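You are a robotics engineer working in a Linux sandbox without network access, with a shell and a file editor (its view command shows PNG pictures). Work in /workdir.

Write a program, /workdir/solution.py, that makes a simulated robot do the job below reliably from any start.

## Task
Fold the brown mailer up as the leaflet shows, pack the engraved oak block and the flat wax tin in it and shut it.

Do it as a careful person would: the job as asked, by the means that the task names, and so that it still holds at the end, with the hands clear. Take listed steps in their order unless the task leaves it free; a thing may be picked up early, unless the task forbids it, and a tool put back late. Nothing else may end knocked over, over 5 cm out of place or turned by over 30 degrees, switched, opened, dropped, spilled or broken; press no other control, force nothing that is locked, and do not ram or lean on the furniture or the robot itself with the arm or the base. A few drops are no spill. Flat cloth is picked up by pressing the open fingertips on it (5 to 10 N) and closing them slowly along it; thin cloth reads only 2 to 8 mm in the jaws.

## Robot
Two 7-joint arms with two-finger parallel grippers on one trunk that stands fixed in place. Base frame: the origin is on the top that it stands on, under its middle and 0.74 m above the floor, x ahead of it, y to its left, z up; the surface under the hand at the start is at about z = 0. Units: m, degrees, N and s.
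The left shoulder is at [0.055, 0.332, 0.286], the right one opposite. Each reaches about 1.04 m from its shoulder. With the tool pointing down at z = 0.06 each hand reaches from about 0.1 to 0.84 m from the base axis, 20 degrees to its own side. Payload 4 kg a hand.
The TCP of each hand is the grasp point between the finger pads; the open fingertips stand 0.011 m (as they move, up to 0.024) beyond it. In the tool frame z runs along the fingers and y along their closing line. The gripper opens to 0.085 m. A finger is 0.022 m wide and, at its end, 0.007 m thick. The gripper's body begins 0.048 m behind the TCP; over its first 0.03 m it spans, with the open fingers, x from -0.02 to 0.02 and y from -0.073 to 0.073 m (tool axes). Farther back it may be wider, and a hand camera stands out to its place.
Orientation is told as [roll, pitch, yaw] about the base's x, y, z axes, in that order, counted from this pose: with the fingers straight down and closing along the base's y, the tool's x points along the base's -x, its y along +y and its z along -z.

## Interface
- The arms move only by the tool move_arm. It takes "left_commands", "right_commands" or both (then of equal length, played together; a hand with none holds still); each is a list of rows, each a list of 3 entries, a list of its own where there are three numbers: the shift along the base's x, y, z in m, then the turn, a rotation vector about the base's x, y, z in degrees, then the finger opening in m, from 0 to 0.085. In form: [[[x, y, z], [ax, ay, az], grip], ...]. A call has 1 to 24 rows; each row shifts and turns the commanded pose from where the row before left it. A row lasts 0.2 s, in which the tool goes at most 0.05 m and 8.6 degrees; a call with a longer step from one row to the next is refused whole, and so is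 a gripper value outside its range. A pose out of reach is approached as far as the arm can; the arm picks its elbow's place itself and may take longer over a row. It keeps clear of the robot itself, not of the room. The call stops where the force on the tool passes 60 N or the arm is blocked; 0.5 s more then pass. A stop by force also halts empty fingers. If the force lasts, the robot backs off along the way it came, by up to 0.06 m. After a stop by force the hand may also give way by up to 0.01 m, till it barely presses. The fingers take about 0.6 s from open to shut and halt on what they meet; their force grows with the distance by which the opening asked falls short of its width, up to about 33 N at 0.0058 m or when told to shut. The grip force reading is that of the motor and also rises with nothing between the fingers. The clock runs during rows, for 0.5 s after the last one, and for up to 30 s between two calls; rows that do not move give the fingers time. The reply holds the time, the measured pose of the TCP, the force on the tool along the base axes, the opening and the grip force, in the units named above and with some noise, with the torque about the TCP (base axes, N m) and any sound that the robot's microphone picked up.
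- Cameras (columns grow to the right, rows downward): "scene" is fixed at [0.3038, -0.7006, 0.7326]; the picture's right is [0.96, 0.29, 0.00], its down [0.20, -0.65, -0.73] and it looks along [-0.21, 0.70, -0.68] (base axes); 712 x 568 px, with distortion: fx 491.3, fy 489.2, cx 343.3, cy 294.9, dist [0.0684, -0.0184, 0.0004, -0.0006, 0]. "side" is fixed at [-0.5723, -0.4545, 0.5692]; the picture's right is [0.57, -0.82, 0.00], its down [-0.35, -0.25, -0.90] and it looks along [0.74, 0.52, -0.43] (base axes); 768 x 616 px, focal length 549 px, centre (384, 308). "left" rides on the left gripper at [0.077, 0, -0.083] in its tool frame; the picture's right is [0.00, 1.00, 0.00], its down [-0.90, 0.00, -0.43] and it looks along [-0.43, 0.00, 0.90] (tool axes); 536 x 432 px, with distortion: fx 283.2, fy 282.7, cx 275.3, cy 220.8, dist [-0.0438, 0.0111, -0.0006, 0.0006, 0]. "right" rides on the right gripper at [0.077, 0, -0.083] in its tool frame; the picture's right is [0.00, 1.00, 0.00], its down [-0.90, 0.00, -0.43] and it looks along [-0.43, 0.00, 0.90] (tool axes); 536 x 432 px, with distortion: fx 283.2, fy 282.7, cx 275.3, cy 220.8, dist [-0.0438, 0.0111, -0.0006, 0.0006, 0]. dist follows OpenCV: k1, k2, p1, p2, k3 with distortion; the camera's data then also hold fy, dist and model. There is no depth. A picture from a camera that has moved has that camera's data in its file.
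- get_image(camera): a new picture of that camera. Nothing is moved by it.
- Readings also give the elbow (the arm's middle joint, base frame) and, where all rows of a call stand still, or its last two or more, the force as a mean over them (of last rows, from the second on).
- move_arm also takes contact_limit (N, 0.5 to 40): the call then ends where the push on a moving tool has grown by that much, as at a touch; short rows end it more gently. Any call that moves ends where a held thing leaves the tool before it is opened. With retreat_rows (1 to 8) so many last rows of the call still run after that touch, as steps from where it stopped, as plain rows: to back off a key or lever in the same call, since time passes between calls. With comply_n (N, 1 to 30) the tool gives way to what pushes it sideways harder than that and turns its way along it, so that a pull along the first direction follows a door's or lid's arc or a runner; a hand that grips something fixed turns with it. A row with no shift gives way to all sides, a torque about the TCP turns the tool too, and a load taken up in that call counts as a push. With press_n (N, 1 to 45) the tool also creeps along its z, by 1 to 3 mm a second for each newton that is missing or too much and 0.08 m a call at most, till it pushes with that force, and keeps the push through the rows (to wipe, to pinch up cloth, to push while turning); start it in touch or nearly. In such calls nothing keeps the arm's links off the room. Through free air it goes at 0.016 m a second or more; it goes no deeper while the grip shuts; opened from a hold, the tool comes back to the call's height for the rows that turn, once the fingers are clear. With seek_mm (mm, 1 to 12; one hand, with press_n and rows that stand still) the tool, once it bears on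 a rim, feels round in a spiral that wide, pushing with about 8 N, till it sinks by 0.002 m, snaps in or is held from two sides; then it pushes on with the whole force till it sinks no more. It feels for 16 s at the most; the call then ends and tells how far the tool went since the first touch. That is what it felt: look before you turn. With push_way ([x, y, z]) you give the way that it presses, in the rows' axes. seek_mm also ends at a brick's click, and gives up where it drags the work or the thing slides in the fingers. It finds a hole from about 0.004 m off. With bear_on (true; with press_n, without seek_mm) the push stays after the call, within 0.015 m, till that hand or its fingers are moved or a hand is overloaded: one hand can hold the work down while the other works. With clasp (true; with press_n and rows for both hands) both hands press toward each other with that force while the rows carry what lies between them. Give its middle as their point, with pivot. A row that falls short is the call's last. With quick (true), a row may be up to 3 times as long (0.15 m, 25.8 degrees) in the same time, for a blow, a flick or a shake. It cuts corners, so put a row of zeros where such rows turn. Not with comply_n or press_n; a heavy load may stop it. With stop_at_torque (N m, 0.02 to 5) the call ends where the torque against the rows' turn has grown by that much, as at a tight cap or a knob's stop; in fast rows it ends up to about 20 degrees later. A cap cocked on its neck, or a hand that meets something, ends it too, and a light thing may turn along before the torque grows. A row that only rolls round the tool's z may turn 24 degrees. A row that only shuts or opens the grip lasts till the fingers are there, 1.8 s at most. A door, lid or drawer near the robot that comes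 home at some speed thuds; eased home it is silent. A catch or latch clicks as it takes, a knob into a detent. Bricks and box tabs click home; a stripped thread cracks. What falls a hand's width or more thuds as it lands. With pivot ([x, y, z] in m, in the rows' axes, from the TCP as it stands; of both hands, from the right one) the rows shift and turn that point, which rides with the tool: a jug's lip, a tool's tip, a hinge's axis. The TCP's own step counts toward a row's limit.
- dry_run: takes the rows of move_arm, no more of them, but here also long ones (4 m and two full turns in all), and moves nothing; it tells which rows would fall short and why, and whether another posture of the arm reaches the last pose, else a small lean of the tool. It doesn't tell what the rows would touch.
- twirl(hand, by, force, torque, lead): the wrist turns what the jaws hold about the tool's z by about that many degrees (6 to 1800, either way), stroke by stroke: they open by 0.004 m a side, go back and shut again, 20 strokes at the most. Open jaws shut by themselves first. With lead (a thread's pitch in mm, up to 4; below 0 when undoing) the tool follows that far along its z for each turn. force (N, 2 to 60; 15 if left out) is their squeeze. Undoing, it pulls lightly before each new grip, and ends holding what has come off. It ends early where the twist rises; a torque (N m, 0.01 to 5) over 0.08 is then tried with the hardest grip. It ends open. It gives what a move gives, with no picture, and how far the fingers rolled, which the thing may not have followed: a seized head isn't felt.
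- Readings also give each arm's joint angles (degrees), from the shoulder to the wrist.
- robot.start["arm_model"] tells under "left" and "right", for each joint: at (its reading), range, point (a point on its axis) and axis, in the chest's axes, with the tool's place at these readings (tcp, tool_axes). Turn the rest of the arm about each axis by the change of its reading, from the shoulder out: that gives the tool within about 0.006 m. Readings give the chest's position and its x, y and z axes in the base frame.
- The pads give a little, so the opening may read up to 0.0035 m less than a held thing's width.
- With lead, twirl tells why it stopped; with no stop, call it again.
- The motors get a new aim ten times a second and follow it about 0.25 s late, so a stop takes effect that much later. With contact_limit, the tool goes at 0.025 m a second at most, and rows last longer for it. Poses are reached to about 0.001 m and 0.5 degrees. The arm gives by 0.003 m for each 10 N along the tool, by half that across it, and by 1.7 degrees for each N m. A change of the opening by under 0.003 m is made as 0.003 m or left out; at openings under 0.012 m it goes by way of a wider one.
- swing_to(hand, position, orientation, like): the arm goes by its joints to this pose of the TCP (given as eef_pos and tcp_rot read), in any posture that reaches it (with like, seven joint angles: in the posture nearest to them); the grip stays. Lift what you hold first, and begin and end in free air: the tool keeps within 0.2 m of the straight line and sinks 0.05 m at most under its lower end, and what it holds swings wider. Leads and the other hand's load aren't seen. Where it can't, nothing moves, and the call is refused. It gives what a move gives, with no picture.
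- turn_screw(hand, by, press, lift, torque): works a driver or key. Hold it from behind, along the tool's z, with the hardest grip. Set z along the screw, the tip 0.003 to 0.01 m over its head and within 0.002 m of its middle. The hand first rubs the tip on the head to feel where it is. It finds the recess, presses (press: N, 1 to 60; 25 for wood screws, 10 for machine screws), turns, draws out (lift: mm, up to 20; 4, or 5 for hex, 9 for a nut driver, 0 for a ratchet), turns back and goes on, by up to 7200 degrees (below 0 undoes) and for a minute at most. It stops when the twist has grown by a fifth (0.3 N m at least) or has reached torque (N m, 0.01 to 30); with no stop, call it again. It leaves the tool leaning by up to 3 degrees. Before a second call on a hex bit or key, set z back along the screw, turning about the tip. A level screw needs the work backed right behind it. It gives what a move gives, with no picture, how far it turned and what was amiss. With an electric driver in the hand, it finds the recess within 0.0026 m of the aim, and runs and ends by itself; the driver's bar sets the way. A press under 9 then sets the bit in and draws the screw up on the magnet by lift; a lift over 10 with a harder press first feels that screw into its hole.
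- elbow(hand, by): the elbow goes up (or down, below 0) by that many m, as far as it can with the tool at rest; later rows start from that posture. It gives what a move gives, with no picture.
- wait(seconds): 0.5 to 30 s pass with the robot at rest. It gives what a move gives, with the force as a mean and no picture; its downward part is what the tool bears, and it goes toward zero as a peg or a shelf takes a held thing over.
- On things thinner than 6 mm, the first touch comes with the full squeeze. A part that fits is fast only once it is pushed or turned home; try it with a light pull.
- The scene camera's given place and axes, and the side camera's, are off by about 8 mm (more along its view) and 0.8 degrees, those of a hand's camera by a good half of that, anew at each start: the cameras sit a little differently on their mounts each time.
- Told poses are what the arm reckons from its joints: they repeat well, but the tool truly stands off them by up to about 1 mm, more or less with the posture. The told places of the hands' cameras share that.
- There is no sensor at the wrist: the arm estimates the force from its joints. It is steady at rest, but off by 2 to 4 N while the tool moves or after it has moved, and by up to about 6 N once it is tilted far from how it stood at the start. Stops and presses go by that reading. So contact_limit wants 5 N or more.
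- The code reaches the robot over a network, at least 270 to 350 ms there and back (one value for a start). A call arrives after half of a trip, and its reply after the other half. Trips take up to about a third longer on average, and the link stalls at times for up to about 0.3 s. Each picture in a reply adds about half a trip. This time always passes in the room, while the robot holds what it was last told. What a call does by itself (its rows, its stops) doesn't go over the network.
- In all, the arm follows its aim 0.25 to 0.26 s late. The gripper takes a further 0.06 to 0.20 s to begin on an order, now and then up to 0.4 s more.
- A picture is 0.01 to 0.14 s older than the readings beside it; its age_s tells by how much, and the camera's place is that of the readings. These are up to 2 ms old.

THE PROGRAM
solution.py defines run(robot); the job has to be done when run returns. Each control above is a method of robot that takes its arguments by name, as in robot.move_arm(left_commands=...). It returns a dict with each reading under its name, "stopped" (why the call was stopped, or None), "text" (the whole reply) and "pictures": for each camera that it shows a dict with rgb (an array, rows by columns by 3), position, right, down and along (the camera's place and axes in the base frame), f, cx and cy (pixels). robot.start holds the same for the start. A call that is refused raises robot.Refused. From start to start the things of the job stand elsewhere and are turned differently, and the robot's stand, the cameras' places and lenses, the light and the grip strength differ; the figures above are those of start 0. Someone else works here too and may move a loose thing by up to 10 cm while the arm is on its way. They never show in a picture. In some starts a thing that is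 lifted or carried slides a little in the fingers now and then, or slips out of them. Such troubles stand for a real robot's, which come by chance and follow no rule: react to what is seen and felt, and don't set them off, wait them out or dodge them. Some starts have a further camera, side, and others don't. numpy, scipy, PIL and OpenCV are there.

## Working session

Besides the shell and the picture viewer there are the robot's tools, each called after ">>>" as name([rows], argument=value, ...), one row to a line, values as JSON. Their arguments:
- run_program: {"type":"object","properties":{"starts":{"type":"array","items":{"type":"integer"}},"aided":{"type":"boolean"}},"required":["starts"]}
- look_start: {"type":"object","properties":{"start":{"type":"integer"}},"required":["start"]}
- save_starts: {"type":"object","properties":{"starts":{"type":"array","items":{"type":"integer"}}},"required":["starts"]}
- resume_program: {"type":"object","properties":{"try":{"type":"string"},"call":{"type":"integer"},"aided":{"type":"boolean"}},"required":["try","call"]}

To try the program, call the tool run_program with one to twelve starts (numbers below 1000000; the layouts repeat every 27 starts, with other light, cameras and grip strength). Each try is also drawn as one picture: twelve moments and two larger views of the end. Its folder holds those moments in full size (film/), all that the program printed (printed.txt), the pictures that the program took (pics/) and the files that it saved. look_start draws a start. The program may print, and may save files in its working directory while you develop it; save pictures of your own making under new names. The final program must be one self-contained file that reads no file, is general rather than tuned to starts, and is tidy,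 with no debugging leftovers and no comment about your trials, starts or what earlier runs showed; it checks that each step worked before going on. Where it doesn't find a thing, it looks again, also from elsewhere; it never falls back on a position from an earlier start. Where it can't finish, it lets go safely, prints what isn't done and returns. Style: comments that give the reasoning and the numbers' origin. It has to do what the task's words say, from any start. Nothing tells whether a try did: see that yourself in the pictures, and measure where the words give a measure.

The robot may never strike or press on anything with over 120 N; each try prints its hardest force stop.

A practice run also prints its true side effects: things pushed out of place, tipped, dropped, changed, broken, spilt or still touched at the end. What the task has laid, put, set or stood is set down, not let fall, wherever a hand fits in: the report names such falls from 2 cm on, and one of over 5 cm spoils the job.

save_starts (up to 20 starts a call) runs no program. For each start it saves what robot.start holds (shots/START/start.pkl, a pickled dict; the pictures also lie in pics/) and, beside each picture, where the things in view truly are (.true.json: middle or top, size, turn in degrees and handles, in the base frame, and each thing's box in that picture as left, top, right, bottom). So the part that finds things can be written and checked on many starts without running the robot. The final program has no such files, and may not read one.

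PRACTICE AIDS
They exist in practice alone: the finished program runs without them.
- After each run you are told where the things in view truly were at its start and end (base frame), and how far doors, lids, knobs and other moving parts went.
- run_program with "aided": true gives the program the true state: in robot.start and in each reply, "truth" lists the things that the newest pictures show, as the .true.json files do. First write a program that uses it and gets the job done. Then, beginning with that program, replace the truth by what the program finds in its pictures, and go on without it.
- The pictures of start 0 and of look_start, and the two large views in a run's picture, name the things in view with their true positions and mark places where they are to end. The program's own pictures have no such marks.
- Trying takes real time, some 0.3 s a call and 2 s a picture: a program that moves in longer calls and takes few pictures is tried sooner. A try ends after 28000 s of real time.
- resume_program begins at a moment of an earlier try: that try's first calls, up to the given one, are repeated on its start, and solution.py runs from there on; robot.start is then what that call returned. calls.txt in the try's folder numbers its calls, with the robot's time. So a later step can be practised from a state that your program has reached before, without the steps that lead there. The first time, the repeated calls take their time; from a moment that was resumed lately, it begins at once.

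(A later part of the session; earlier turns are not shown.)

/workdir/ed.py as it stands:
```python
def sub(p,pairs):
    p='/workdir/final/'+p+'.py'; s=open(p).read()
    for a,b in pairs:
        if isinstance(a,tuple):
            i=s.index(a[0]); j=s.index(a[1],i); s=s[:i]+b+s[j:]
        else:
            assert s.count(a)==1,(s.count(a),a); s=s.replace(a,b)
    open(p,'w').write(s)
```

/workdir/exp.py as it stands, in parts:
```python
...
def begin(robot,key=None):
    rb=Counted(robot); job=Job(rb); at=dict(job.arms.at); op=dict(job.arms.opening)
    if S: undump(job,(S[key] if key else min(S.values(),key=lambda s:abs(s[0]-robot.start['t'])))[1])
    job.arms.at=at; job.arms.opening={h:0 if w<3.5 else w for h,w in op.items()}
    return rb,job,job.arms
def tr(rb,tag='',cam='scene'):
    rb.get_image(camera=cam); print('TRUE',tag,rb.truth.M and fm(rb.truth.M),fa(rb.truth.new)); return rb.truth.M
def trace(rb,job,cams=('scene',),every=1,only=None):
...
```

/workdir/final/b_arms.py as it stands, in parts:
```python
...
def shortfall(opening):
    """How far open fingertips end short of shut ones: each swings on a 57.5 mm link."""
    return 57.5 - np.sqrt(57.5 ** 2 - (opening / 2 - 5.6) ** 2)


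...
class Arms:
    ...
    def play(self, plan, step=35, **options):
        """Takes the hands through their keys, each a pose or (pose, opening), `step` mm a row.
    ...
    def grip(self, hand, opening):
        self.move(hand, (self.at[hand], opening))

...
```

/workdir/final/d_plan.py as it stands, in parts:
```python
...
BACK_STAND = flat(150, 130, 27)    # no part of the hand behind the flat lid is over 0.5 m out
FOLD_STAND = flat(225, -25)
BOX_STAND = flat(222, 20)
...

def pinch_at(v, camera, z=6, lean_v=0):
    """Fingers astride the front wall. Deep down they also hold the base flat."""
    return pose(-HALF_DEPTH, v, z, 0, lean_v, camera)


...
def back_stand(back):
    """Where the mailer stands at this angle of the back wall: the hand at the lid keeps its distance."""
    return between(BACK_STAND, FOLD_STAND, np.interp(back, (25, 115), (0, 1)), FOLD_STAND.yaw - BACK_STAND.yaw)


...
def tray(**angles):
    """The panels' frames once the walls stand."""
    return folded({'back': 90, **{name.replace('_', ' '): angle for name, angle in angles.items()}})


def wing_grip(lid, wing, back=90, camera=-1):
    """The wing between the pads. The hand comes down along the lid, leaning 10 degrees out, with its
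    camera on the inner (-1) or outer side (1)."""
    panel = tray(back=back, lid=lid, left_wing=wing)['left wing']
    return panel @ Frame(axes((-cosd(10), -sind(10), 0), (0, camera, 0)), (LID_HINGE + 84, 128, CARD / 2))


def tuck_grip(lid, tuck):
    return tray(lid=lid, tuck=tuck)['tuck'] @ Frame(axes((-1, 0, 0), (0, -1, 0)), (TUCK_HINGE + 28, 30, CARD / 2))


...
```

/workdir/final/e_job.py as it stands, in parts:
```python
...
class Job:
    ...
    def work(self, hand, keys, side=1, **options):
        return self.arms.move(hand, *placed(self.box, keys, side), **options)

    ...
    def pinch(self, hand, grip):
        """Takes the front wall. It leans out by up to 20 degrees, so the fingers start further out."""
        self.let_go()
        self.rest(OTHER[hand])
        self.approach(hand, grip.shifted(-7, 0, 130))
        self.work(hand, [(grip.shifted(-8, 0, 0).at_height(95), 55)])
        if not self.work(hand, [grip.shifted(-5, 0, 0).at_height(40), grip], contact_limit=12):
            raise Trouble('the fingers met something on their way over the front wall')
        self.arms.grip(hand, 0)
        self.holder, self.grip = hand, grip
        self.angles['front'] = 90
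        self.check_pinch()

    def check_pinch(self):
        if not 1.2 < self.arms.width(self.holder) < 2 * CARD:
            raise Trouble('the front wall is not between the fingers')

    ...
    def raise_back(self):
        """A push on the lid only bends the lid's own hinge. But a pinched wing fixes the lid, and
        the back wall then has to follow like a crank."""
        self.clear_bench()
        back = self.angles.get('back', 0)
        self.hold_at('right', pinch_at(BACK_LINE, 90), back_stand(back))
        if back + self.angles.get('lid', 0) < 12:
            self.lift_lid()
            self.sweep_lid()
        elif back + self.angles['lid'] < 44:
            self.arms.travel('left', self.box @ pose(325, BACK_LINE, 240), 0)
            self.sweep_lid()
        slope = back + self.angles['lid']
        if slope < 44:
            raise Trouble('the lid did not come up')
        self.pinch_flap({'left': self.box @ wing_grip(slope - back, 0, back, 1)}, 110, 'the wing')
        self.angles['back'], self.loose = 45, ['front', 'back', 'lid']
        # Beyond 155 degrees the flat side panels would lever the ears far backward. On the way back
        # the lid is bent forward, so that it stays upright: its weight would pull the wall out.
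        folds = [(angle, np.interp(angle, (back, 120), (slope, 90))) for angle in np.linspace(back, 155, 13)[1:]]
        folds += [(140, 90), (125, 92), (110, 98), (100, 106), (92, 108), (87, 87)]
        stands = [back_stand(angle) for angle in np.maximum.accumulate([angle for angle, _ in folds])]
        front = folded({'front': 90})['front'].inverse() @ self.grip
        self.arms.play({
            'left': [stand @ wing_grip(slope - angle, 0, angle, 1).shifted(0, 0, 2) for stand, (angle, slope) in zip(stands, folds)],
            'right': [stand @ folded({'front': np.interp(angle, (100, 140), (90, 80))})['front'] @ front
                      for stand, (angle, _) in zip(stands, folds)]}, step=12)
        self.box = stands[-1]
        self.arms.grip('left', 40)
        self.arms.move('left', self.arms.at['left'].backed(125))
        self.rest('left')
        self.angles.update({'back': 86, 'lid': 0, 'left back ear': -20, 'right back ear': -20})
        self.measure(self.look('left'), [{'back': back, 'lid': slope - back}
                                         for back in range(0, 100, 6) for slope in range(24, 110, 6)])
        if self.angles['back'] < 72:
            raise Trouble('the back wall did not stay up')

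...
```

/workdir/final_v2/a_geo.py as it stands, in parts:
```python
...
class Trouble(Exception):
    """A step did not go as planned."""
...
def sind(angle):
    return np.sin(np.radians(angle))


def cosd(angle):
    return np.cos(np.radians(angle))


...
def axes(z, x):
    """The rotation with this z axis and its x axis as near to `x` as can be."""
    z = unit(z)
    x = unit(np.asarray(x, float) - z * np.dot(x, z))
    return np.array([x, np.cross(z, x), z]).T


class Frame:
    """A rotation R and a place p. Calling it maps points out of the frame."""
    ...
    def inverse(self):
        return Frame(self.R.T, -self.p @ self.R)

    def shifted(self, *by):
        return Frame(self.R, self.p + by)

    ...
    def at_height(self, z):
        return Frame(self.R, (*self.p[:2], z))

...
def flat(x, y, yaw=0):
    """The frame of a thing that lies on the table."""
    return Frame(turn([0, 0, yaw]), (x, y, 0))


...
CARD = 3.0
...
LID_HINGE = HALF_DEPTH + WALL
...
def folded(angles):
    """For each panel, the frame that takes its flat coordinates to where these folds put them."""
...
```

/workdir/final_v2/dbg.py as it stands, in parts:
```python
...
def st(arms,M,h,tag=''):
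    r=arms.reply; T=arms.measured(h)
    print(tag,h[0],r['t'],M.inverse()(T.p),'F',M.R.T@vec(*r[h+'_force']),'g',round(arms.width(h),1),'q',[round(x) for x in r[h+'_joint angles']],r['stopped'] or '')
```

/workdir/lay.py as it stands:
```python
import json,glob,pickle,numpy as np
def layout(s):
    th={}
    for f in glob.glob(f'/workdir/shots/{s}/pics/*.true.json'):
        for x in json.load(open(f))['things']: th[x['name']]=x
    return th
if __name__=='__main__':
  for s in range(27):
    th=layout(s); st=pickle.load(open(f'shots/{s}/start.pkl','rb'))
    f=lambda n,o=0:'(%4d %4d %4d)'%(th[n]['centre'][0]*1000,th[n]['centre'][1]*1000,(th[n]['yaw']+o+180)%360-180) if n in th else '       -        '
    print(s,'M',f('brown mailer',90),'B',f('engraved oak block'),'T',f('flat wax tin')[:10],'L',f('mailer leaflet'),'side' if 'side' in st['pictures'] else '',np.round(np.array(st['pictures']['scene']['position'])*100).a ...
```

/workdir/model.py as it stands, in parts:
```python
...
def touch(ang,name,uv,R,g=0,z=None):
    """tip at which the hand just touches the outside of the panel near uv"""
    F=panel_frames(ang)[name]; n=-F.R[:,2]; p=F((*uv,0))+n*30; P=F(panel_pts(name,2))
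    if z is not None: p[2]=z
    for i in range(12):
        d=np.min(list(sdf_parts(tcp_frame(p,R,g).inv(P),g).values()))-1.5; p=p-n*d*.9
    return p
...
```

>>> resume_program(try="056_start13", call=60, aided=true)

```text
start 13: the program ran to its end; ended at 290 s after 35 calls; force stops 0; side effects: sample mailer front is still touched; picture: runs/059_start13/film.png
truly, at the start (base frame, m): brown mailer middle [0.171, 0.139, 0.002], turned 103.0 degrees; engraved oak block middle [0.059, -0.208, 0.01], turned 34.0 degrees; brown mailer inside top [0.167, 0.139, 0.003], turned 103.0 degrees; flat wax tin middle [0.314, 0.508, 0.01], turned 35.0 degrees; brown mailer left front ear middle [0.292, 0.037, 0.002], turned to -0.0 degrees (shut 90.0, open 0.0); brown mailer left wall top middle [0.211, -0.03, 0.002], turned to 0.0 degrees (shut 90.0, open 0.0); brown mailer left outer wall middle [0.203, 0.006, 0.002], turned to 0.0 degrees (shut 90.0, open 0.0); brown mailer left inner wall middle [0.22, -0.065, 0.002], turned to 0.0 degrees (shut 90.0, open 0.0); brown mailer front wall middle [0.263, 0.162, 0.002], turned to 0.0 degrees (shut 90.0, open 0.0); brown mailer left back ear middle [0.109, -0.006, 0.002], turned to 0.0 degrees (shut 90.0, open 0.0); brown mailer right front ear middle [0.232, 0.285, 0.002], turned to -0.0 degrees (shut 90.0, open 0.0); brown mailer back wall middle [0.078, 0.117, 0.002], turned to -0.0 degrees (shut 90.0, open 0.0); brown mailer right outer wall middle [0.139, 0.273, 0.002], turned to 0.0 degrees (shut 90.0, open 0.0); brown mailer left lid wing middle [0.014, -0.018, 0.002], turned to 0.0 degrees (shut 90.0, open 0.0); brown mailer right wall top middle [0.13, 0.309, 0.002], turned to 0.0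 degrees (shut 90.0, open 0.0)
truly, at the end (base frame, m): brown mailer middle [0.224, -0.022, 0.002], turned -90.0 degrees; engraved oak block middle [0.162, 0.57, 0.01], turned 45.0 degrees; brown mailer inside top [0.228, -0.022, 0.003], turned -90.0 degrees; flat wax tin middle [0.314, 0.508, 0.01], turned 35.0 degrees; brown mailer front wall middle [0.162, -0.022, 0.035], turned to 89.9 degrees (shut 90.0, open 0.0); brown mailer left front ear middle [0.163, 0.105, 0.034], turned to -0.0 degrees (shut 90.0, open 0.0); brown mailer left outer wall middle [0.225, 0.115, 0.002], turned to 0.0 degrees (shut 90.0, open 0.0); brown mailer right front ear middle [0.162, -0.15, 0.034], turned to -0.0 degrees (shut 90.0, open 0.0); brown mailer left wall top middle [0.225, 0.151, 0.002], turned to -0.0 degrees (shut 90.0, open 0.0); brown mailer back wall middle [0.319, -0.023, 0.002], turned to -0.8 degrees (shut 90.0, open 0.0); brown mailer right outer wall middle [0.223, -0.159, 0.002], turned to 0.3 degrees (shut 90.0, open 0.0); brown mailer left back ear middle [0.319, 0.105, 0.002], turned to 0.2 degrees (shut 90.0, open 0.0); brown mailer left inner wall middle [0.225, 0.188, 0.002], turned to -0.0 degrees (shut 90.0, open 0.0); brown mailer right wall top middle [0.223, -0.196, 0.002], turned to -0.0 degrees (shut 90.0, open 0.0); brown mailer right back ear middle [0.317, -0.15, 0.002], turned to -0.0 degrees (shut 90.0, open 0.0); brown mailer lid middle [0.389, -0.023, 0.049], turned to 53.7 degrees (shut 90.0, open 0.0)
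truly, parts that move: brown mailer left front ear turns from 90 (shut) to 0 (open) degrees: -0 at the start, -0 to -0 on the way, -0 at the end; brown mailer left wall top turns from 90 (shut) to 0 (open) degrees: 0 at the start, 0 to 0 on the way, -0 at the end; brown mailer left outer wall turns from 90 (shut) to 0 (open) degrees: 0 at the start, 0 to 0.8 on the way, 0 at the end; brown mailer left inner wall turns from 90 (shut) to 0 (open) degrees: 0 at the start, 0 to 0 on the way, -0 at the end; brown mailer front wall turns from 90 (shut) to 0 (open) degrees: 0 at the start, 0 to 111.4 on the way, 89.9 at the end; brown mailer left back ear turns from 90 (shut) to 0 (open) degrees: 0 at the start, 0 to 0.3 on the way, 0.2 at the end; brown mailer right front ear turns from 90 (shut) to 0 (open) degrees: -0 at the start, -0 to -0 on the way, -0 at the end; brown mailer back wall turns from 90 (shut) to 0 (open) degrees: -0 at the start, -0.9 to 12.1 on the way, -0.8 at the end
Trying to raise the back wall: the back wall did not stay up.
```

```bash
cd /workdir; cut -c1-260 $(ls -d runs/* | tail -1)/log.txt
```

```text
== 2 raise the back wall call 0 t 179.8
 >pinch c0 right [-61.4  25.    6. ] 90
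 look rl 0s c4 t187 (167.4,136.0,-167.2) front=75 | err(2.3,2.7,-0.2) true front=75
 >carry c7 (150.0,130.0,27.0)
 >lift_lid c9
 look l 0s c12 t220 (152.4,125.3,27.0) front=90 | err(0.1,-2.4,-0.0) true front=90
  measured lid=48 | true lid=45
 look l 2s c35 t290 (225.0,-25.8,-0.0) front=90 back=86 lid=-2 | err(0.8,-3.4,-0.0) true front=90 lid=54
  measured back=18 lid=36 | true back=-1 lid=54
!! trouble at call 35 
end call 35 t 289.8
```

```bash
cd /workdir; ls runs/059_start13 runs/059_start13/film; sed -n 60,100p runs/059_start13/calls.txt | tr '\n' ';'
```

```text
runs/059_start13:
calls.txt
film
film.png
log.txt
pics
printed.txt
solution.py
state_2.pkl
view_003.pkl
view_004.pkl
view_012.pkl
view_023.pkl
view_035.pkl

runs/059_start13/film:
00_179s.png
01_190s.png
02_202s.png
03_202s.png
04_217s.png
05_230s.png
06_243s.png
07_256s.png
08_270s.png
09_270s.png
10_286s.png
11_290s.png
60 179.8 s get_image;61 184.7 s swing_to;62 187.1 s swing_to;63 187.5 s get_image;64 188.1 s get_image;65 189.8 s move_arm;66 194.2 s move_arm;67 195.9 s move_arm;68 201.7 s move_arm;69 205.9 s move_arm;70 217.4 s swing_to;71 220.1 s swing_to;72 220.5 s get_image;73 222.8 s move_arm;74 224.7 s move_arm;75 226.4 s move_arm;76 230.1 s move_arm;77 232.1 s move_arm;78 237.1 s move_arm;79 240.3 s move_arm;80 242.9 s swing_to;81 244.6 s move_arm;82 256.0 s swing_to;83 256.3 s get_image;84 258.1 s move_arm;85 261.8 s swing_to;86 264.8 s swing_to;87 270.0 s move_arm;88 271.7 s move_arm;89 277.4 s move_arm;90 282.6 s move_arm;91 284.1 s move_arm;92 285.7 s move_arm;93 287.2 s move_arm;94 289.8 s swing_to;95 290.1 s get_image;
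```

View /workdir/runs/059_start13/film.png

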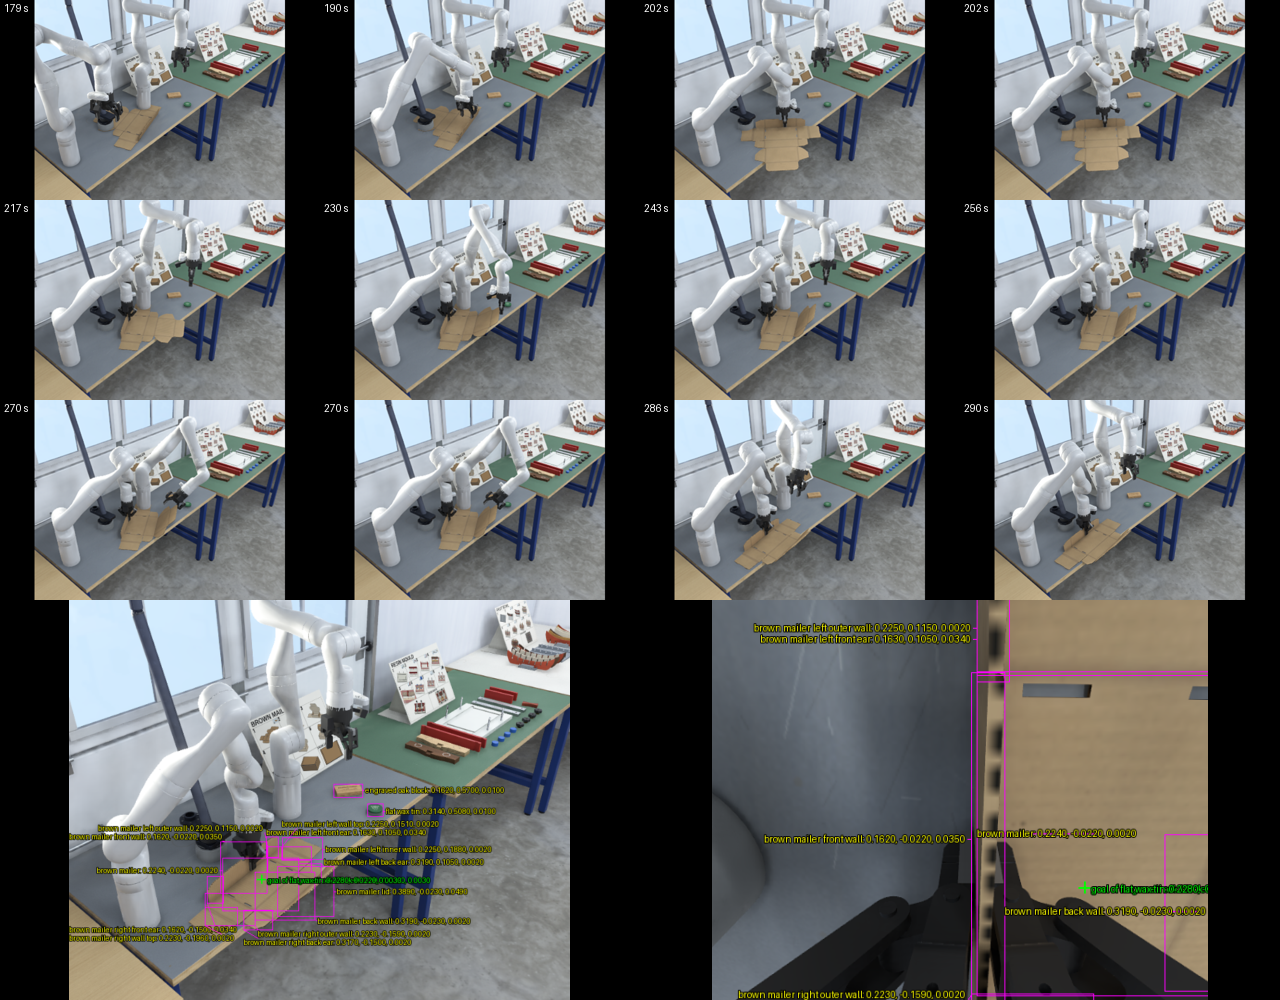

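```bash
cd /workdir; cat > x1.py <<'E'
def run(robot):
    rb,job,a=begin(robot); job.box=flat(152.4,125.3,27); job.holder='right'; job.grip=job.box.inverse()@a.at['right']
    tr(rb); st(a,job.box,'left'); st(a,job.box,'right'); trace(rb,job,('scene','left'),only=('back','lid','wing','front'))
    back,slope=0,48
    folds = [(angle, np.interp(angle, (back, 120), (slope, 90))) for angle in np.linspace(back, 155, 13)[1:]][:7]
    stands = [back_stand(angle) for angle in np.maximum.accumulate([angle for angle, _ in folds])]
    front = folded({'front': 90})['front'].inverse() @ job.grip
    a.play({'left': [stand @ wing_grip(slope - angle, 0, angle, 1).shifted(0, 0, 2) for stand, (angle, slope) in zip(stands, folds)],
            'right': [stand @ folded({'front': np.interp(angle, (100, 140), (90, 80))})['front'] @ front
                      for stand, (angle, _) in zip(stands, folds)]}, step=12)
E
python3 exp.py x1.py 059_start13:2
```

```text
(no output)
```

>>> resume_program(try="059_start13", call=88, aided=true)

```text
start 13: the program ran to its end; ended at 291 s after 22 calls; force stops 0; side effects: sample mailer front is still touched; sample mailer left dust is still touched; picture: runs/060_start13/film.png
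truly, at the start (base frame, m): brown mailer middle [0.171, 0.139, 0.002], turned 103.0 degrees; engraved oak block middle [0.059, -0.208, 0.01], turned 34.0 degrees; brown mailer inside top [0.167, 0.139, 0.003], turned 103.0 degrees; flat wax tin middle [0.314, 0.508, 0.01], turned 35.0 degrees; brown mailer left front ear middle [0.292, 0.037, 0.002], turned to -0.0 degrees (shut 90.0, open 0.0); brown mailer left wall top middle [0.211, -0.03, 0.002], turned to 0.0 degrees (shut 90.0, open 0.0); brown mailer left outer wall middle [0.203, 0.006, 0.002], turned to 0.0 degrees (shut 90.0, open 0.0); brown mailer left inner wall middle [0.22, -0.065, 0.002], turned to 0.0 degrees (shut 90.0, open 0.0); brown mailer front wall middle [0.263, 0.162, 0.002], turned to 0.0 degrees (shut 90.0, open 0.0); brown mailer left back ear middle [0.109, -0.006, 0.002], turned to 0.0 degrees (shut 90.0, open 0.0); brown mailer right front ear middle [0.232, 0.285, 0.002], turned to -0.0 degrees (shut 90.0, open 0.0); brown mailer back wall middle [0.078, 0.117, 0.002], turned to -0.0 degrees (shut 90.0, open 0.0); brown mailer right outer wall middle [0.139, 0.273, 0.002], turned to 0.0 degrees (shut 90.0, open 0.0); brown mailer left lid wing middle [0.014, -0.018, 0.002], turned to 0.0 degrees (shut 90.0, open 0.0); brown mailer right wall top middle [0.13, 0.309, 0.002], turned to 0.0 degrees (shut 90.0, open 0.0)
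truly, at the end (base frame, m): brown mailer middle [0.197, 0.018, 0.023], turned -83.0 degrees; engraved oak block middle [0.162, 0.57, 0.01], turned 45.0 degrees; brown mailer inside top [0.2, 0.019, 0.026], turned -83.0 degrees; flat wax tin middle [0.314, 0.508, 0.01], turned 35.0 degrees; brown mailer front wall middle [0.14, 0.011, 0.035], turned to 110.6 degrees (shut 90.0, open 0.0); brown mailer left lid wing middle [0.278, 0.146, 0.132], turned to 7.3 degrees (shut 90.0, open 0.0); brown mailer left front ear middle [0.124, 0.138, 0.034], turned to -0.0 degrees (shut 90.0, open 0.0); brown mailer left back ear middle [0.267, 0.156, 0.06], turned to 0.2 degrees (shut 90.0, open 0.0); brown mailer left outer wall middle [0.18, 0.154, 0.024], turned to 0.3 degrees (shut 90.0, open 0.0); brown mailer tuck flap middle [0.27, 0.027, 0.218], turned to 0.8 degrees (shut 90.0, open 0.0); brown mailer lid middle [0.296, 0.031, 0.133], turned to 80.1 degrees (shut 90.0, open 0.0); brown mailer back wall middle [0.284, 0.029, 0.06], turned to 6.5 degrees (shut 90.0, open 0.0); brown mailer right front ear middle [0.156, -0.115, 0.034], turned to -0.0 degrees (shut 90.0, open 0.0); brown mailer left wall top middle [0.175, 0.191, 0.024], turned to -0.0 degrees (shut 90.0, open 0.0); brown mailer right outer wall middle [0.214, -0.118, 0.024], turned to 0.8 degrees (shut 90.0, open 0.0); brown mailer left inner wall middle [0.171, 0.227, 0.024], turned to -0.0 degrees (shut 90.0, open 0.0)
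truly, parts that move: brown mailer left front ear turns from 90 (shut) to 0 (open) degrees: -0 at the start, -0 to -0 on the way, -0 at the end; brown mailer left wall top turns from 90 (shut) to 0 (open) degrees: 0 at the start, 0 to 0 on the way, -0 at the end; brown mailer left outer wall turns from 90 (shut) to 0 (open) degrees: 0 at the start, 0 to 0.3 on the way, 0.3 at the end; brown mailer left inner wall turns from 90 (shut) to 0 (open) degrees: 0 at the start, 0 to 0 on the way, -0 at the end; brown mailer front wall turns from 90 (shut) to 0 (open) degrees: 0 at the start, 0 to 110.6 on the way, 110.6 at the end; brown mailer left back ear turns from 90 (shut) to 0 (open) degrees: 0 at the start, 0 to 0.3 on the way, 0.2 at the end; brown mailer right front ear turns from 90 (shut) to 0 (open) degrees: -0 at the start, -0 to -0 on the way, -0 at the end; brown mailer back wall turns from 90 (shut) to 0 (open) degrees: -0 at the start, -0.5 to 12.1 on the way, 6.5 at the end
TRUE  (151.2,127.8,27.0) front=90 lid=48
 l 271.7 [184.8 128.1  64.1] F [ 0.8 -0.9  4.2] g 2.8 q [-23, 42, -2, 117, -14, 63, -89] 
 r 271.7 [-61.4  30.2   6. ] F [-0.2  0.4 -0.8] g 2.8 q [59, 52, -45, 103, 50, 47, -13]
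```

```bash
cd /workdir; d=$(ls -d runs/* | tail -1); cut -c1-260 $d/log.txt; ls $d; cat mont.py
```

```text
1 c4 l[179 125  85] F[3 0 2] g3 r[-61  28   6] F[-1 -2 -1] g3 (148.4,132.2,27.0) front=94 lid=48
2 c7 l[168 127 103] F[ 3  1 -1] g3 r[-61  27   6] F[-3 -1  0] g3 (147.8,129.8,26.0) front=98 lid=49
3 c10 l[158 125 120] F[6 2 2] g4 r[-60  28   6] F[-4  0  1] g3 (157.4,107.2,23.0) back=2 front=102 lid=52
4 c13 l[142 125 134] F[7 1 2] g5 r[-60  27   6] F[-4  0  1] g3 (167.4,85.0,19.0) back=3 front=104 lw=3 lid=58
5 c16 l[125 126 144] F[5 3 4] g7 r[-59  27   6] F[-6 -1  0] g3 (177.0,62.6,15.0) back=4 front=107 lw=4 lid=64
6 c19 l[105 126 152] F[5 1 4] g8 r[-58  28   6] F[-6 -1 -1] g3 (187.4,40.6,11.0) back=5 front=108 lw=6 lid=72
7 c22 l[ 84 126 155] F[5 3 4] g10 r[-58  28   6] F[-6 -1  0] g3 (197.0,18.4,7.0) back=6 front=111 lw=7 lid=80
calls.txt
film
film.png
k01_left.png
k01_scene.png
k02_left.png
k02_scene.png
k03_left.png
k03_scene.png
k04_left.png
k04_scene.png
k05_left.png
k05_scene.png
k06_left.png
k06_scene.png
k07_left.png
k07_scene.png
log.txt
pics
printed.txt
solution.py
import sys,cv2,numpy as np
def mont(files,out,cols=3,w=600,labels=None):
    ims=[]
    for i,f in enumerate(files):
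        im=cv2.imread(f) if isinstance(f,str) else f
        h=int(im.shape[0]*w/im.shape[1]); im=cv2.resize(im,(w,h),interpolation=cv2.INTER_AREA if w<im.shape[1] else cv2.INTER_CUBIC)
        lab=labels[i] if labels else (f[-34:] if isinstance(f,str) else str(i))
        cv2.putText(im,lab,(3,14),0,0.45,(0,255,255),1)
        ims.append(im)
    H=max(i.shape[0] for i in ims)
    ims=[np.pad(i,((0,H-i.shape[0]),(0,0),(0,0))) for i in ims]
    while len(ims)%cols: ims.append(ims[0]*0)
    cv2.imwrite(out,np.vstack([np.hstack(ims[i:i+cols]) for i in range(0,len(ims),cols)]))
if __name__=='__main__':
    mont(sys.argv[4:],sys.argv[1],int(sys.argv[2]),int(sys.argv[3]))
```

```bash
cd /workdir; python3 - <<'E'
from ed import sub
sub('d_plan',[
(('def wing_grip','def tuck_grip'),'''def wing_grip(lid, wing, back=90, camera=-1, radius=84):
    """The wing between the pads, `radius` up the lid. The hand comes down along the lid, leaning 10
    degrees out, with its camera on the inner (-1) or outer side (1)."""
    panel = tray(back=back, lid=lid, left_wing=wing)['left wing']
    return panel @ Frame(axes((-cosd(10), -sind(10), 0), (0, camera, 0)), (LID_HINGE + radius, 128, CARD / 2))


def crank_grip(back, slope):
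    """The grip that cranks the back wall: near the lid's hinge, or the load would pry the fingers open."""
    return wing_grip(slope - back, 0, back, camera=1, radius=56)


'''),
('''def pinch_at(v, camera, z=6, lean_v=0):
    """Fingers astride the front wall. Deep down they also hold the base flat."""''','''def pinch_at(v, camera, z=2, lean_v=0):
    """Fingers astride the front wall. At the very bottom, the inner one also keeps the base from tipping up."""''')])
sub('e_job',[
("wing_grip(slope - back, 0, back, 1)}, 110","crank_grip(back, slope)}, 130"),
("wing_grip(slope - angle, 0, angle, 1).shifted(0, 0, 2)","crank_grip(angle, slope).shifted(0, 0, 1)"),
('''[grip.shifted(-5, 0, 0).at_height(40), grip], contact_limit=12):
            raise Trouble('the fingers met something on their way over the front wall')
''','''[grip.shifted(-5, 0, 38), grip.shifted(0, 0, 5)], contact_limit=12):
            raise Trouble('the fingers met something on their way over the front wall')
        self.work(hand, [(grip.shifted(0, 0, 5), 12)])   # shutting all the way down there would drag the base
        self.work(hand, [grip])
'''),
("self.work(hand, [(grip.shifted(-8, 0, 0).at_height(95), 55)])","self.work(hand, [(grip.shifted(-8, 0, 0).at_height(100), 55)])"),
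("        if slope < 44:\n","        if slope < 40:\n"),
("elif back + self.angles['lid'] < 44:","elif back + self.angles['lid'] < 40:"),
])
E
grep -n "def lid_edge" -A10 final/d_plan.py; cat > x1.py <<'E'
def run(robot):
    rb,job,a=begin(robot); job.holder=None
    pf=job.pinch_flap
    def pf2(*x): pf(*x); trace(rb,job,('scene','left'),only=('back','lid','wing','front'))
    job.pinch_flap=pf2
    try: job.raise_back()
    except Trouble as e: print(e)
    print(job.angles); tr(rb)
E
python3 sim.py 0 13; python3 exp.py x1.py 059_start13:2
```

```text
188:def lid_edge(angle, radius, under):
189-    """The side of the fingers on the tuck's cut edge, which is 248 from the back crease when flat."""
190-    return pose(HALF_DEPTH + radius * cosd(angle) + PAD[0], BACK_LINE, 1.5 + radius * sind(angle) - under)
191-
192-
193-# Up and over with the lid's far end. The way stays under that end even if only the lid's own hinge gives.
194-LID_SWEEP = [pose(u, BACK_LINE, z, lean) for u, z, lean in (
195-    (335, 5, 0), (317, 5, 0), (316, 23, 0), (305, 62, 0), (286, 96, 0), (259, 122, 0), (228, 140, 0), (193, 150, 5),
196-    (152, 152, 12), (112, 148, 18), (72, 140, 22))]
197-
198-
13 (171.0,139.4,-167.0) block>[160. 568.] pr25 pl45 pr-45 pl45 block>box tin>box pr-55 700 cpu5
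0 (201.3,154.9,-9.0) tin>[272. 484.] cage pr25 pl45 pr-45 pl45 block>box tin>box pr-55 725 cpu5
('raise the back wall', 'l', 'near') (-1, 0, array([267., 103., 123.])) 2
('raise the back wall', 'l', 'j7') (-3, 0, array([267., 103., 123.])) 2
('roll the left wall ove', 'l', 'j7') (-5, 0, array([229., 116.,  77.])) 2
('roll the right wall ov', 'r', 'j7') (-5, 0, array([ 229., -116.,   77.])) 2
('crease the tuck', 'l', 'other') (-7, 0, array([359.,  85., 144.])) 2
```

>>> resume_program(try="056_start13", call=60, aided=true)

```text
start 13: the program ran to its end; ended at 342 s after 97 calls; force stops 0; side effects: sample mailer is still touched; sample mailer front is still touched; picture: runs/061_start13/film.png
truly, at the start (base frame, m): brown mailer middle [0.171, 0.139, 0.002], turned 103.0 degrees; engraved oak block middle [0.059, -0.208, 0.01], turned 34.0 degrees; brown mailer inside top [0.167, 0.139, 0.003], turned 103.0 degrees; flat wax tin middle [0.314, 0.508, 0.01], turned 35.0 degrees; brown mailer left front ear middle [0.292, 0.037, 0.002], turned to -0.0 degrees (shut 90.0, open 0.0); brown mailer left wall top middle [0.211, -0.03, 0.002], turned to 0.0 degrees (shut 90.0, open 0.0); brown mailer left outer wall middle [0.203, 0.006, 0.002], turned to 0.0 degrees (shut 90.0, open 0.0); brown mailer left inner wall middle [0.22, -0.065, 0.002], turned to 0.0 degrees (shut 90.0, open 0.0); brown mailer front wall middle [0.263, 0.162, 0.002], turned to 0.0 degrees (shut 90.0, open 0.0); brown mailer left back ear middle [0.109, -0.006, 0.002], turned to 0.0 degrees (shut 90.0, open 0.0); brown mailer right front ear middle [0.232, 0.285, 0.002], turned to -0.0 degrees (shut 90.0, open 0.0); brown mailer back wall middle [0.078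, 0.117, 0.002], turned to -0.0 degrees (shut 90.0, open 0.0); brown mailer right outer wall middle [0.139, 0.273, 0.002], turned to 0.0 degrees (shut 90.0, open 0.0); brown mailer left lid wing middle [0.014, -0.018, 0.002], turned to 0.0 degrees (shut 90.0, open 0.0); brown mailer right wall top middle [0.13, 0.309, 0.002], turned to 0.0 degrees (shut 90.0, open 0.0)
truly, at the end (base frame, m): brown mailer middle [0.225, -0.019, 0.002], turned -91.0 degrees; engraved oak block middle [0.162, 0.57, 0.01], turned 45.0 degrees; brown mailer inside top [0.229, -0.019, 0.003], turned -91.0 degrees; flat wax tin middle [0.314, 0.508, 0.01], turned 35.0 degrees; brown mailer front wall middle [0.163, -0.018, 0.035], turned to 89.1 degrees (shut 90.0, open 0.0); brown mailer left front ear middle [0.164, 0.109, 0.034], turned to -0.2 degrees (shut 90.0, open 0.0); brown mailer left outer wall middle [0.226, 0.118, 0.002], turned to 0.0 degrees (shut 90.0, open 0.0); brown mailer back wall middle [0.293, -0.02, 0.035], turned to 79.1 degrees (shut 90.0, open 0.0); brown mailer right front ear middle [0.162, -0.146, 0.034], turned to -0.3 degrees (shut 90.0, open 0.0); brown mailer left wall top middle [0.226, 0.155, 0.002], turned to 0.0 degrees (shut 90.0, open 0.0); brown mailer left back ear middle [0.299, 0.107, 0.032], turned to -11.3 degrees (shut 90.0, open 0.0); brown mailer right outer wall middle [0.224, -0.156, 0.002], turned to 0.2 degrees (shut 90.0, open 0.0); brown mailer lid middle [0.31, -0.02, 0.126], turned to -0.1 degrees (shut 90.0, open 0.0); brown mailer left inner wall middle [0.227, 0.191, 0.002], turned to -0.0 degrees (shut 90.0, open 0.0); brown mailer left lid wing middle [0.311, 0.097, 0.127], turned to 1.1 degrees (shut 90.0, open 0.0); brown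 mailer right back ear middle [0.297, -0.147, 0.032], turned to -11.3 degrees (shut 90.0, open 0.0)
truly, parts that move: brown mailer left front ear turns from 90 (shut) to 0 (open) degrees: -0 at the start, -0.2 to -0 on the way, -0.2 at the end; brown mailer left wall top turns from 90 (shut) to 0 (open) degrees: 0 at the start, 0 to 0 on the way, 0 at the end; brown mailer left outer wall turns from 90 (shut) to 0 (open) degrees: 0 at the start, 0 to 1.9 on the way, 0 at the end; brown mailer left inner wall turns from 90 (shut) to 0 (open) degrees: 0 at the start, 0 to 0 on the way, -0 at the end; brown mailer front wall turns from 90 (shut) to 0 (open) degrees: 0 at the start, 0 to 106.5 on the way, 89.1 at the end; brown mailer left back ear turns from 90 (shut) to 0 (open) degrees: 0 at the start, -28.8 to 0.1 on the way, -11.3 at the end; brown mailer right front ear turns from 90 (shut) to 0 (open) degrees: -0 at the start, -0.3 to -0 on the way, -0.3 at the end; brown mailer back wall turns from 90 (shut) to 0 (open) degrees: -0 at the start, -0.8 to 147.6 on the way, 79.1 at the end
{'front': np.float64(89.13627726143643), 'lid': -6, 'back': 84, 'left back ear': -20, 'right back ear': -20}
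TRUE  (224.8,-18.8,-1.0) front=89 back=79 lbe=-11 rbe=-11
```

```bash
cd /workdir; d=$(ls -d runs/* | tail -1); cut -c1-260 $d/log.txt
```

```text
1 c33 l[157 125  64] F[ 1 -2 -1] g3 r[-61  26   3] F[-1 -2  3] g3 (146.2,134.8,26.0) front=94 lid=50
2 c36 l[153 124  80] F[5 1 0] g3 r[-61  26   4] F[-3 -2  4] g4 (145.8,133.0,26.0) back=3 front=97 lid=50
3 c39 l[145 125  95] F[7 4 1] g3 r[-60  26   4] F[-6  0  4] g3 (154.0,110.0,22.0) back=5 front=101 lid=50
4 c42 l[136 125 108] F[10  6  4] g4 r[-60  26   4] F[-11  -1   6] g3 (162.0,87.2,18.0) back=8 front=104 lw=2 lid=51
5 c45 l[123 126 119] F[12  5  5] g7 r[-60  26   4] F[-13  -1   7] g4 (171.2,65.0,14.0) back=11 front=105 lw=3 lid=55
6 c48 l[109 124 125] F[14  8  5] g12 r[-58  27   4] F[-14  -3   8] g5 (181.0,42.8,11.0) back=14 front=106 lw=5 lid=62
7 c51 l[ 85 125 128] F[11  7  6] g16 r[-62  27   4] F[-15  -1   7] g6 (196.0,21.4,7.0) back=56 front=96 lw=4 lid=36
8 c54 l[ 56 124 125] F[6 4 4] g10 r[-61  27   3] F[-6  0  4] g3 (211.0,0.2,3.0) back=97 front=90 lid=-10
9 c57 l[ 37 124 119] F[4 3 4] g3 r[-61  27   3] F[-4 -1  1] g3 (222.6,-20.0,0.0) back=111 front=86 lid=-20
10 c60 l[ 23 124 112] F[3 1 6] g3 r[-61  27   2] F[-4 -2  3] g3 (222.6,-19.8,0.0) back=124 front=83 lid=-33
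11 c63 l[ 12 124 103] F[ 2  2 12] g3 r[-61  27   2] F[-3 -3  3] g3 (222.6,-20.0,0.0) back=136 front=80 lbe=-4 lid=-45
12 c66 l[  5 124  94] F[ 2  4 22] g3 r[-62  27   2] F[-3 -2  2] g3 (222.8,-20.1,0.0) back=148 front=80 lbe=-29 lid=-56
13 c69 l[ 12 124 103] F[1 1 3] g3 r[-62  27   2] F[-2 -2  2] g3 (223.2,-19.8,0.0) back=136 front=80 lbe=-11 lid=-44
14 c72 l[ 23 124 113] F[2 0 1] g3 r[-61  27   3] F[-3 -1  2] g3 (223.8,-19.8,0.0) back=122 front=83 lbe=-11 lid=-28 rbe=-11
15 c75 l[ 30 123 120] F[1 2 1] g3 r[-62  26   3] F[-2 -1  1] g3 (225.2,-19.2,0.0) back=110 front=87 lbe=-11 lid=-12 rbe=-11
16 c78 l[ 32 124 122] F[0 0 0] g3 r[-62  26   3] F[-2 -1  3] g3 (225.2,-19.4,-1.0) back=100 front=90 lbe=-11 lid=5
17 c81 l[ 39 124 122] F[0 2 0] g3 r[-62  26   3] F[-1 -2  4] g3 (225.4,-19.6,-1.0) back=94 front=90 lbe=-11 lid=13
18 c84 l[ 66 124 125] F[1 1 2] g3 r[-62  26   3] F[-1 -1  3] g3 (225.0,-19.4,-1.0) back=87 front=90 lbe=-11
19 c87 l[ 66 123 125] F[ 1 -1  2] g40 r[-62  26   3] F[-2 -1  4] g3 (224.8,-19.2,-1.0) back=81 front=89 lbe=-11 rbe=-11
20 c90 l[ 71 145 248] F[ 1 -1  1] g40 r[-62  26   3] F[-2 -1  4] g3 (224.8,-19.0,-1.0) back=79 front=89 lbe=-11 rbe=-11
21 c94 r[-62  26   3] F[-2 -1  4] g3 (224.8,-18.8,-1.0) back=79 front=89 lbe=-11
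```

```bash
cd /workdir; python3 - <<'E'
from ed import sub
sub('d_plan',[
("FOLD_STAND = flat(225, -25)","FOLD_STAND = flat(228, -40)"),
("np.interp(back, (25, 115), (0, 1))","np.interp(back, (36, 105), (0, 1))"),
('''def pinch_at(v, camera, z=2, lean_v=0):
    """Fingers astride the front wall. At the very bottom, the inner one also keeps the base from tipping up."""''','''def pinch_at(v, camera, z=5, lean_v=0):
    """Fingers astride the front wall. Deep down they also hold the base flat."""'''),
])
sub('e_job',[
('''[grip.shifted(-5, 0, 38), grip.shifted(0, 0, 5)], contact_limit=12):
            raise Trouble('the fingers met something on their way over the front wall')
        self.work(hand, [(grip.shifted(0, 0, 5), 12)])   # shutting all the way down there would drag the base
        self.work(hand, [grip])
''','''[grip.shifted(-5, 0, 35), grip], contact_limit=12):
            raise Trouble('the fingers met something on their way over the front wall')
'''),
(("        self.angles['back'], self.loose = 45","        stands = [back_stand"),'''        self.angles['back'], self.loose = 45, ['front', 'back', 'lid']
        if back < 20:
            # A new crease is stiff until it breaks, and the base would tip up instead. So the holder
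            # spreads its fingers and bears on the base with the inner one, 5 mm past the touch.
            spread = self.grip.shifted(36, 0, 0).at_height(CARD - shortfall(80) - 5)
            self.work('right', [(self.grip, 30), (spread.at_height(self.grip.p[2]), 80)], step=15)
            self.work('right', [spread], step=5)
            self.work('left', [crank_grip(angle, slope) for angle in np.linspace(back, 36, 5)[1:]], step=8)
            self.work('right', [spread.at_height(self.grip.p[2]), (self.grip, 30)], step=15)
            self.arms.grip('right', 0)
            self.check_pinch()
            back = 36
        # Beyond 130 degrees the flat side panels lever the ears backward, which limits the fold. On
        # the way back the lid is bent forward to stay upright, or its weight would pull the wall out.
        folds = [(angle, np.interp(angle, (back, 120), (slope, 90))) for angle in np.linspace(back, 163, 11)[1:]]
        folds += [(145, 90), (128, 94), (112, 102), (100, 110), (96, 112), (92, 95)]
'''),
])
E
python3 sim.py 0 13; python3 exp.py x1.py 059_start13:2
```

```text
0 (201.3,154.9,-9.0) tin>[272. 484.] cage pr25 pl45 pr-45 pl45 block>box tin>box pr-55 724 cpu5
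13 (171.0,139.4,-167.0) block>[160. 568.] pr25 pl45 pr-45 pl45 block>box tin>box pr-55 700 cpu6
('raise the back wall', 'l', 'near') (-6, 0, array([261.,  88., 121.])) 2
('roll the left wall ove', 'l', 'j7') (-5, 0, array([229., 116.,  77.])) 2
('roll the right wall ov', 'r', 'j7') (-5, 0, array([ 229., -116.,   77.])) 2
('crease the tuck', 'l', 'other') (-7, 0, array([359.,  85., 144.])) 2
```

```bash
cd /workdir && ls && wc -l final/*.py && cat build.py
```

```text
build.py
chain.py
e1.py
e2.py
e3.py
e4.py
e5.py
e6.py
e7.py
ed.py
exp.py
final
final_v0
final_v1
final_v2
geo.py
lay.py
lib0.py
lib1.py
mast.py
mk.sh
mk2.sh
model.py
mont.py
pics
rect.py
runs
shots
sim.py
solution.py
src
start0
summ.py
t1.py
t10.py
t11.py
t12.py
t13.py
t14.py
t2.py
t3.py
t4.py
t5.py
t6.py
t7.py
t8.py
t9.py
top.py
v
vt.py
x1.py
x2.py
x3.py
  170 final/a_geo.py
  212 final/b_arms.py
  273 final/c_eyes.py
  267 final/d_plan.py
   25 final/dbg.py
  664 final/e_job.py
   76 final/harness.py
 1687 total
"""build.py [last=N] [n=N] [tr=N] [run:step ...] | final"""
import sys,pickle,zlib,base64,glob,ast,re
src='\n\n'.join(open(f'/workdir/final/{f}.py').read() for f in('a_geo','b_arms','c_eyes','d_plan','e_job'))
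if sys.argv[1:]!=['final']:
    o=dict(last=99,n=99,tr=3); R={}
    for a in sys.argv[1:]:
        if '=' in a: k,v=a.split('='); o[k]=int(v)
        else:
            r,k=a.split(':'); d=sorted(glob.glob(f'/workdir/runs/{r}*'))[0]; t,s=pickle.load(open(f'{d}/state_{k}.pkl','rb'))
            R[t,int(k)]=base64.b64encode(zlib.compress(pickle.dumps(s))).decode(); print(d.split('/')[-1],[l.strip() for l in open(d+'/log.txt') if l.startswith(f'== {k} ')])
    src+='\n'+open('/workdir/final/dbg.py').read()+f"\nRESUME={R!r}\nLAST={o['last']}\nNSTEPS={o['n']}\nMAXTROUBLE={o['tr']}\n"+open('/workdir/final/harness.py').read()
ast.parse(src); open('/workdir/solution.py','w').write(src)
```

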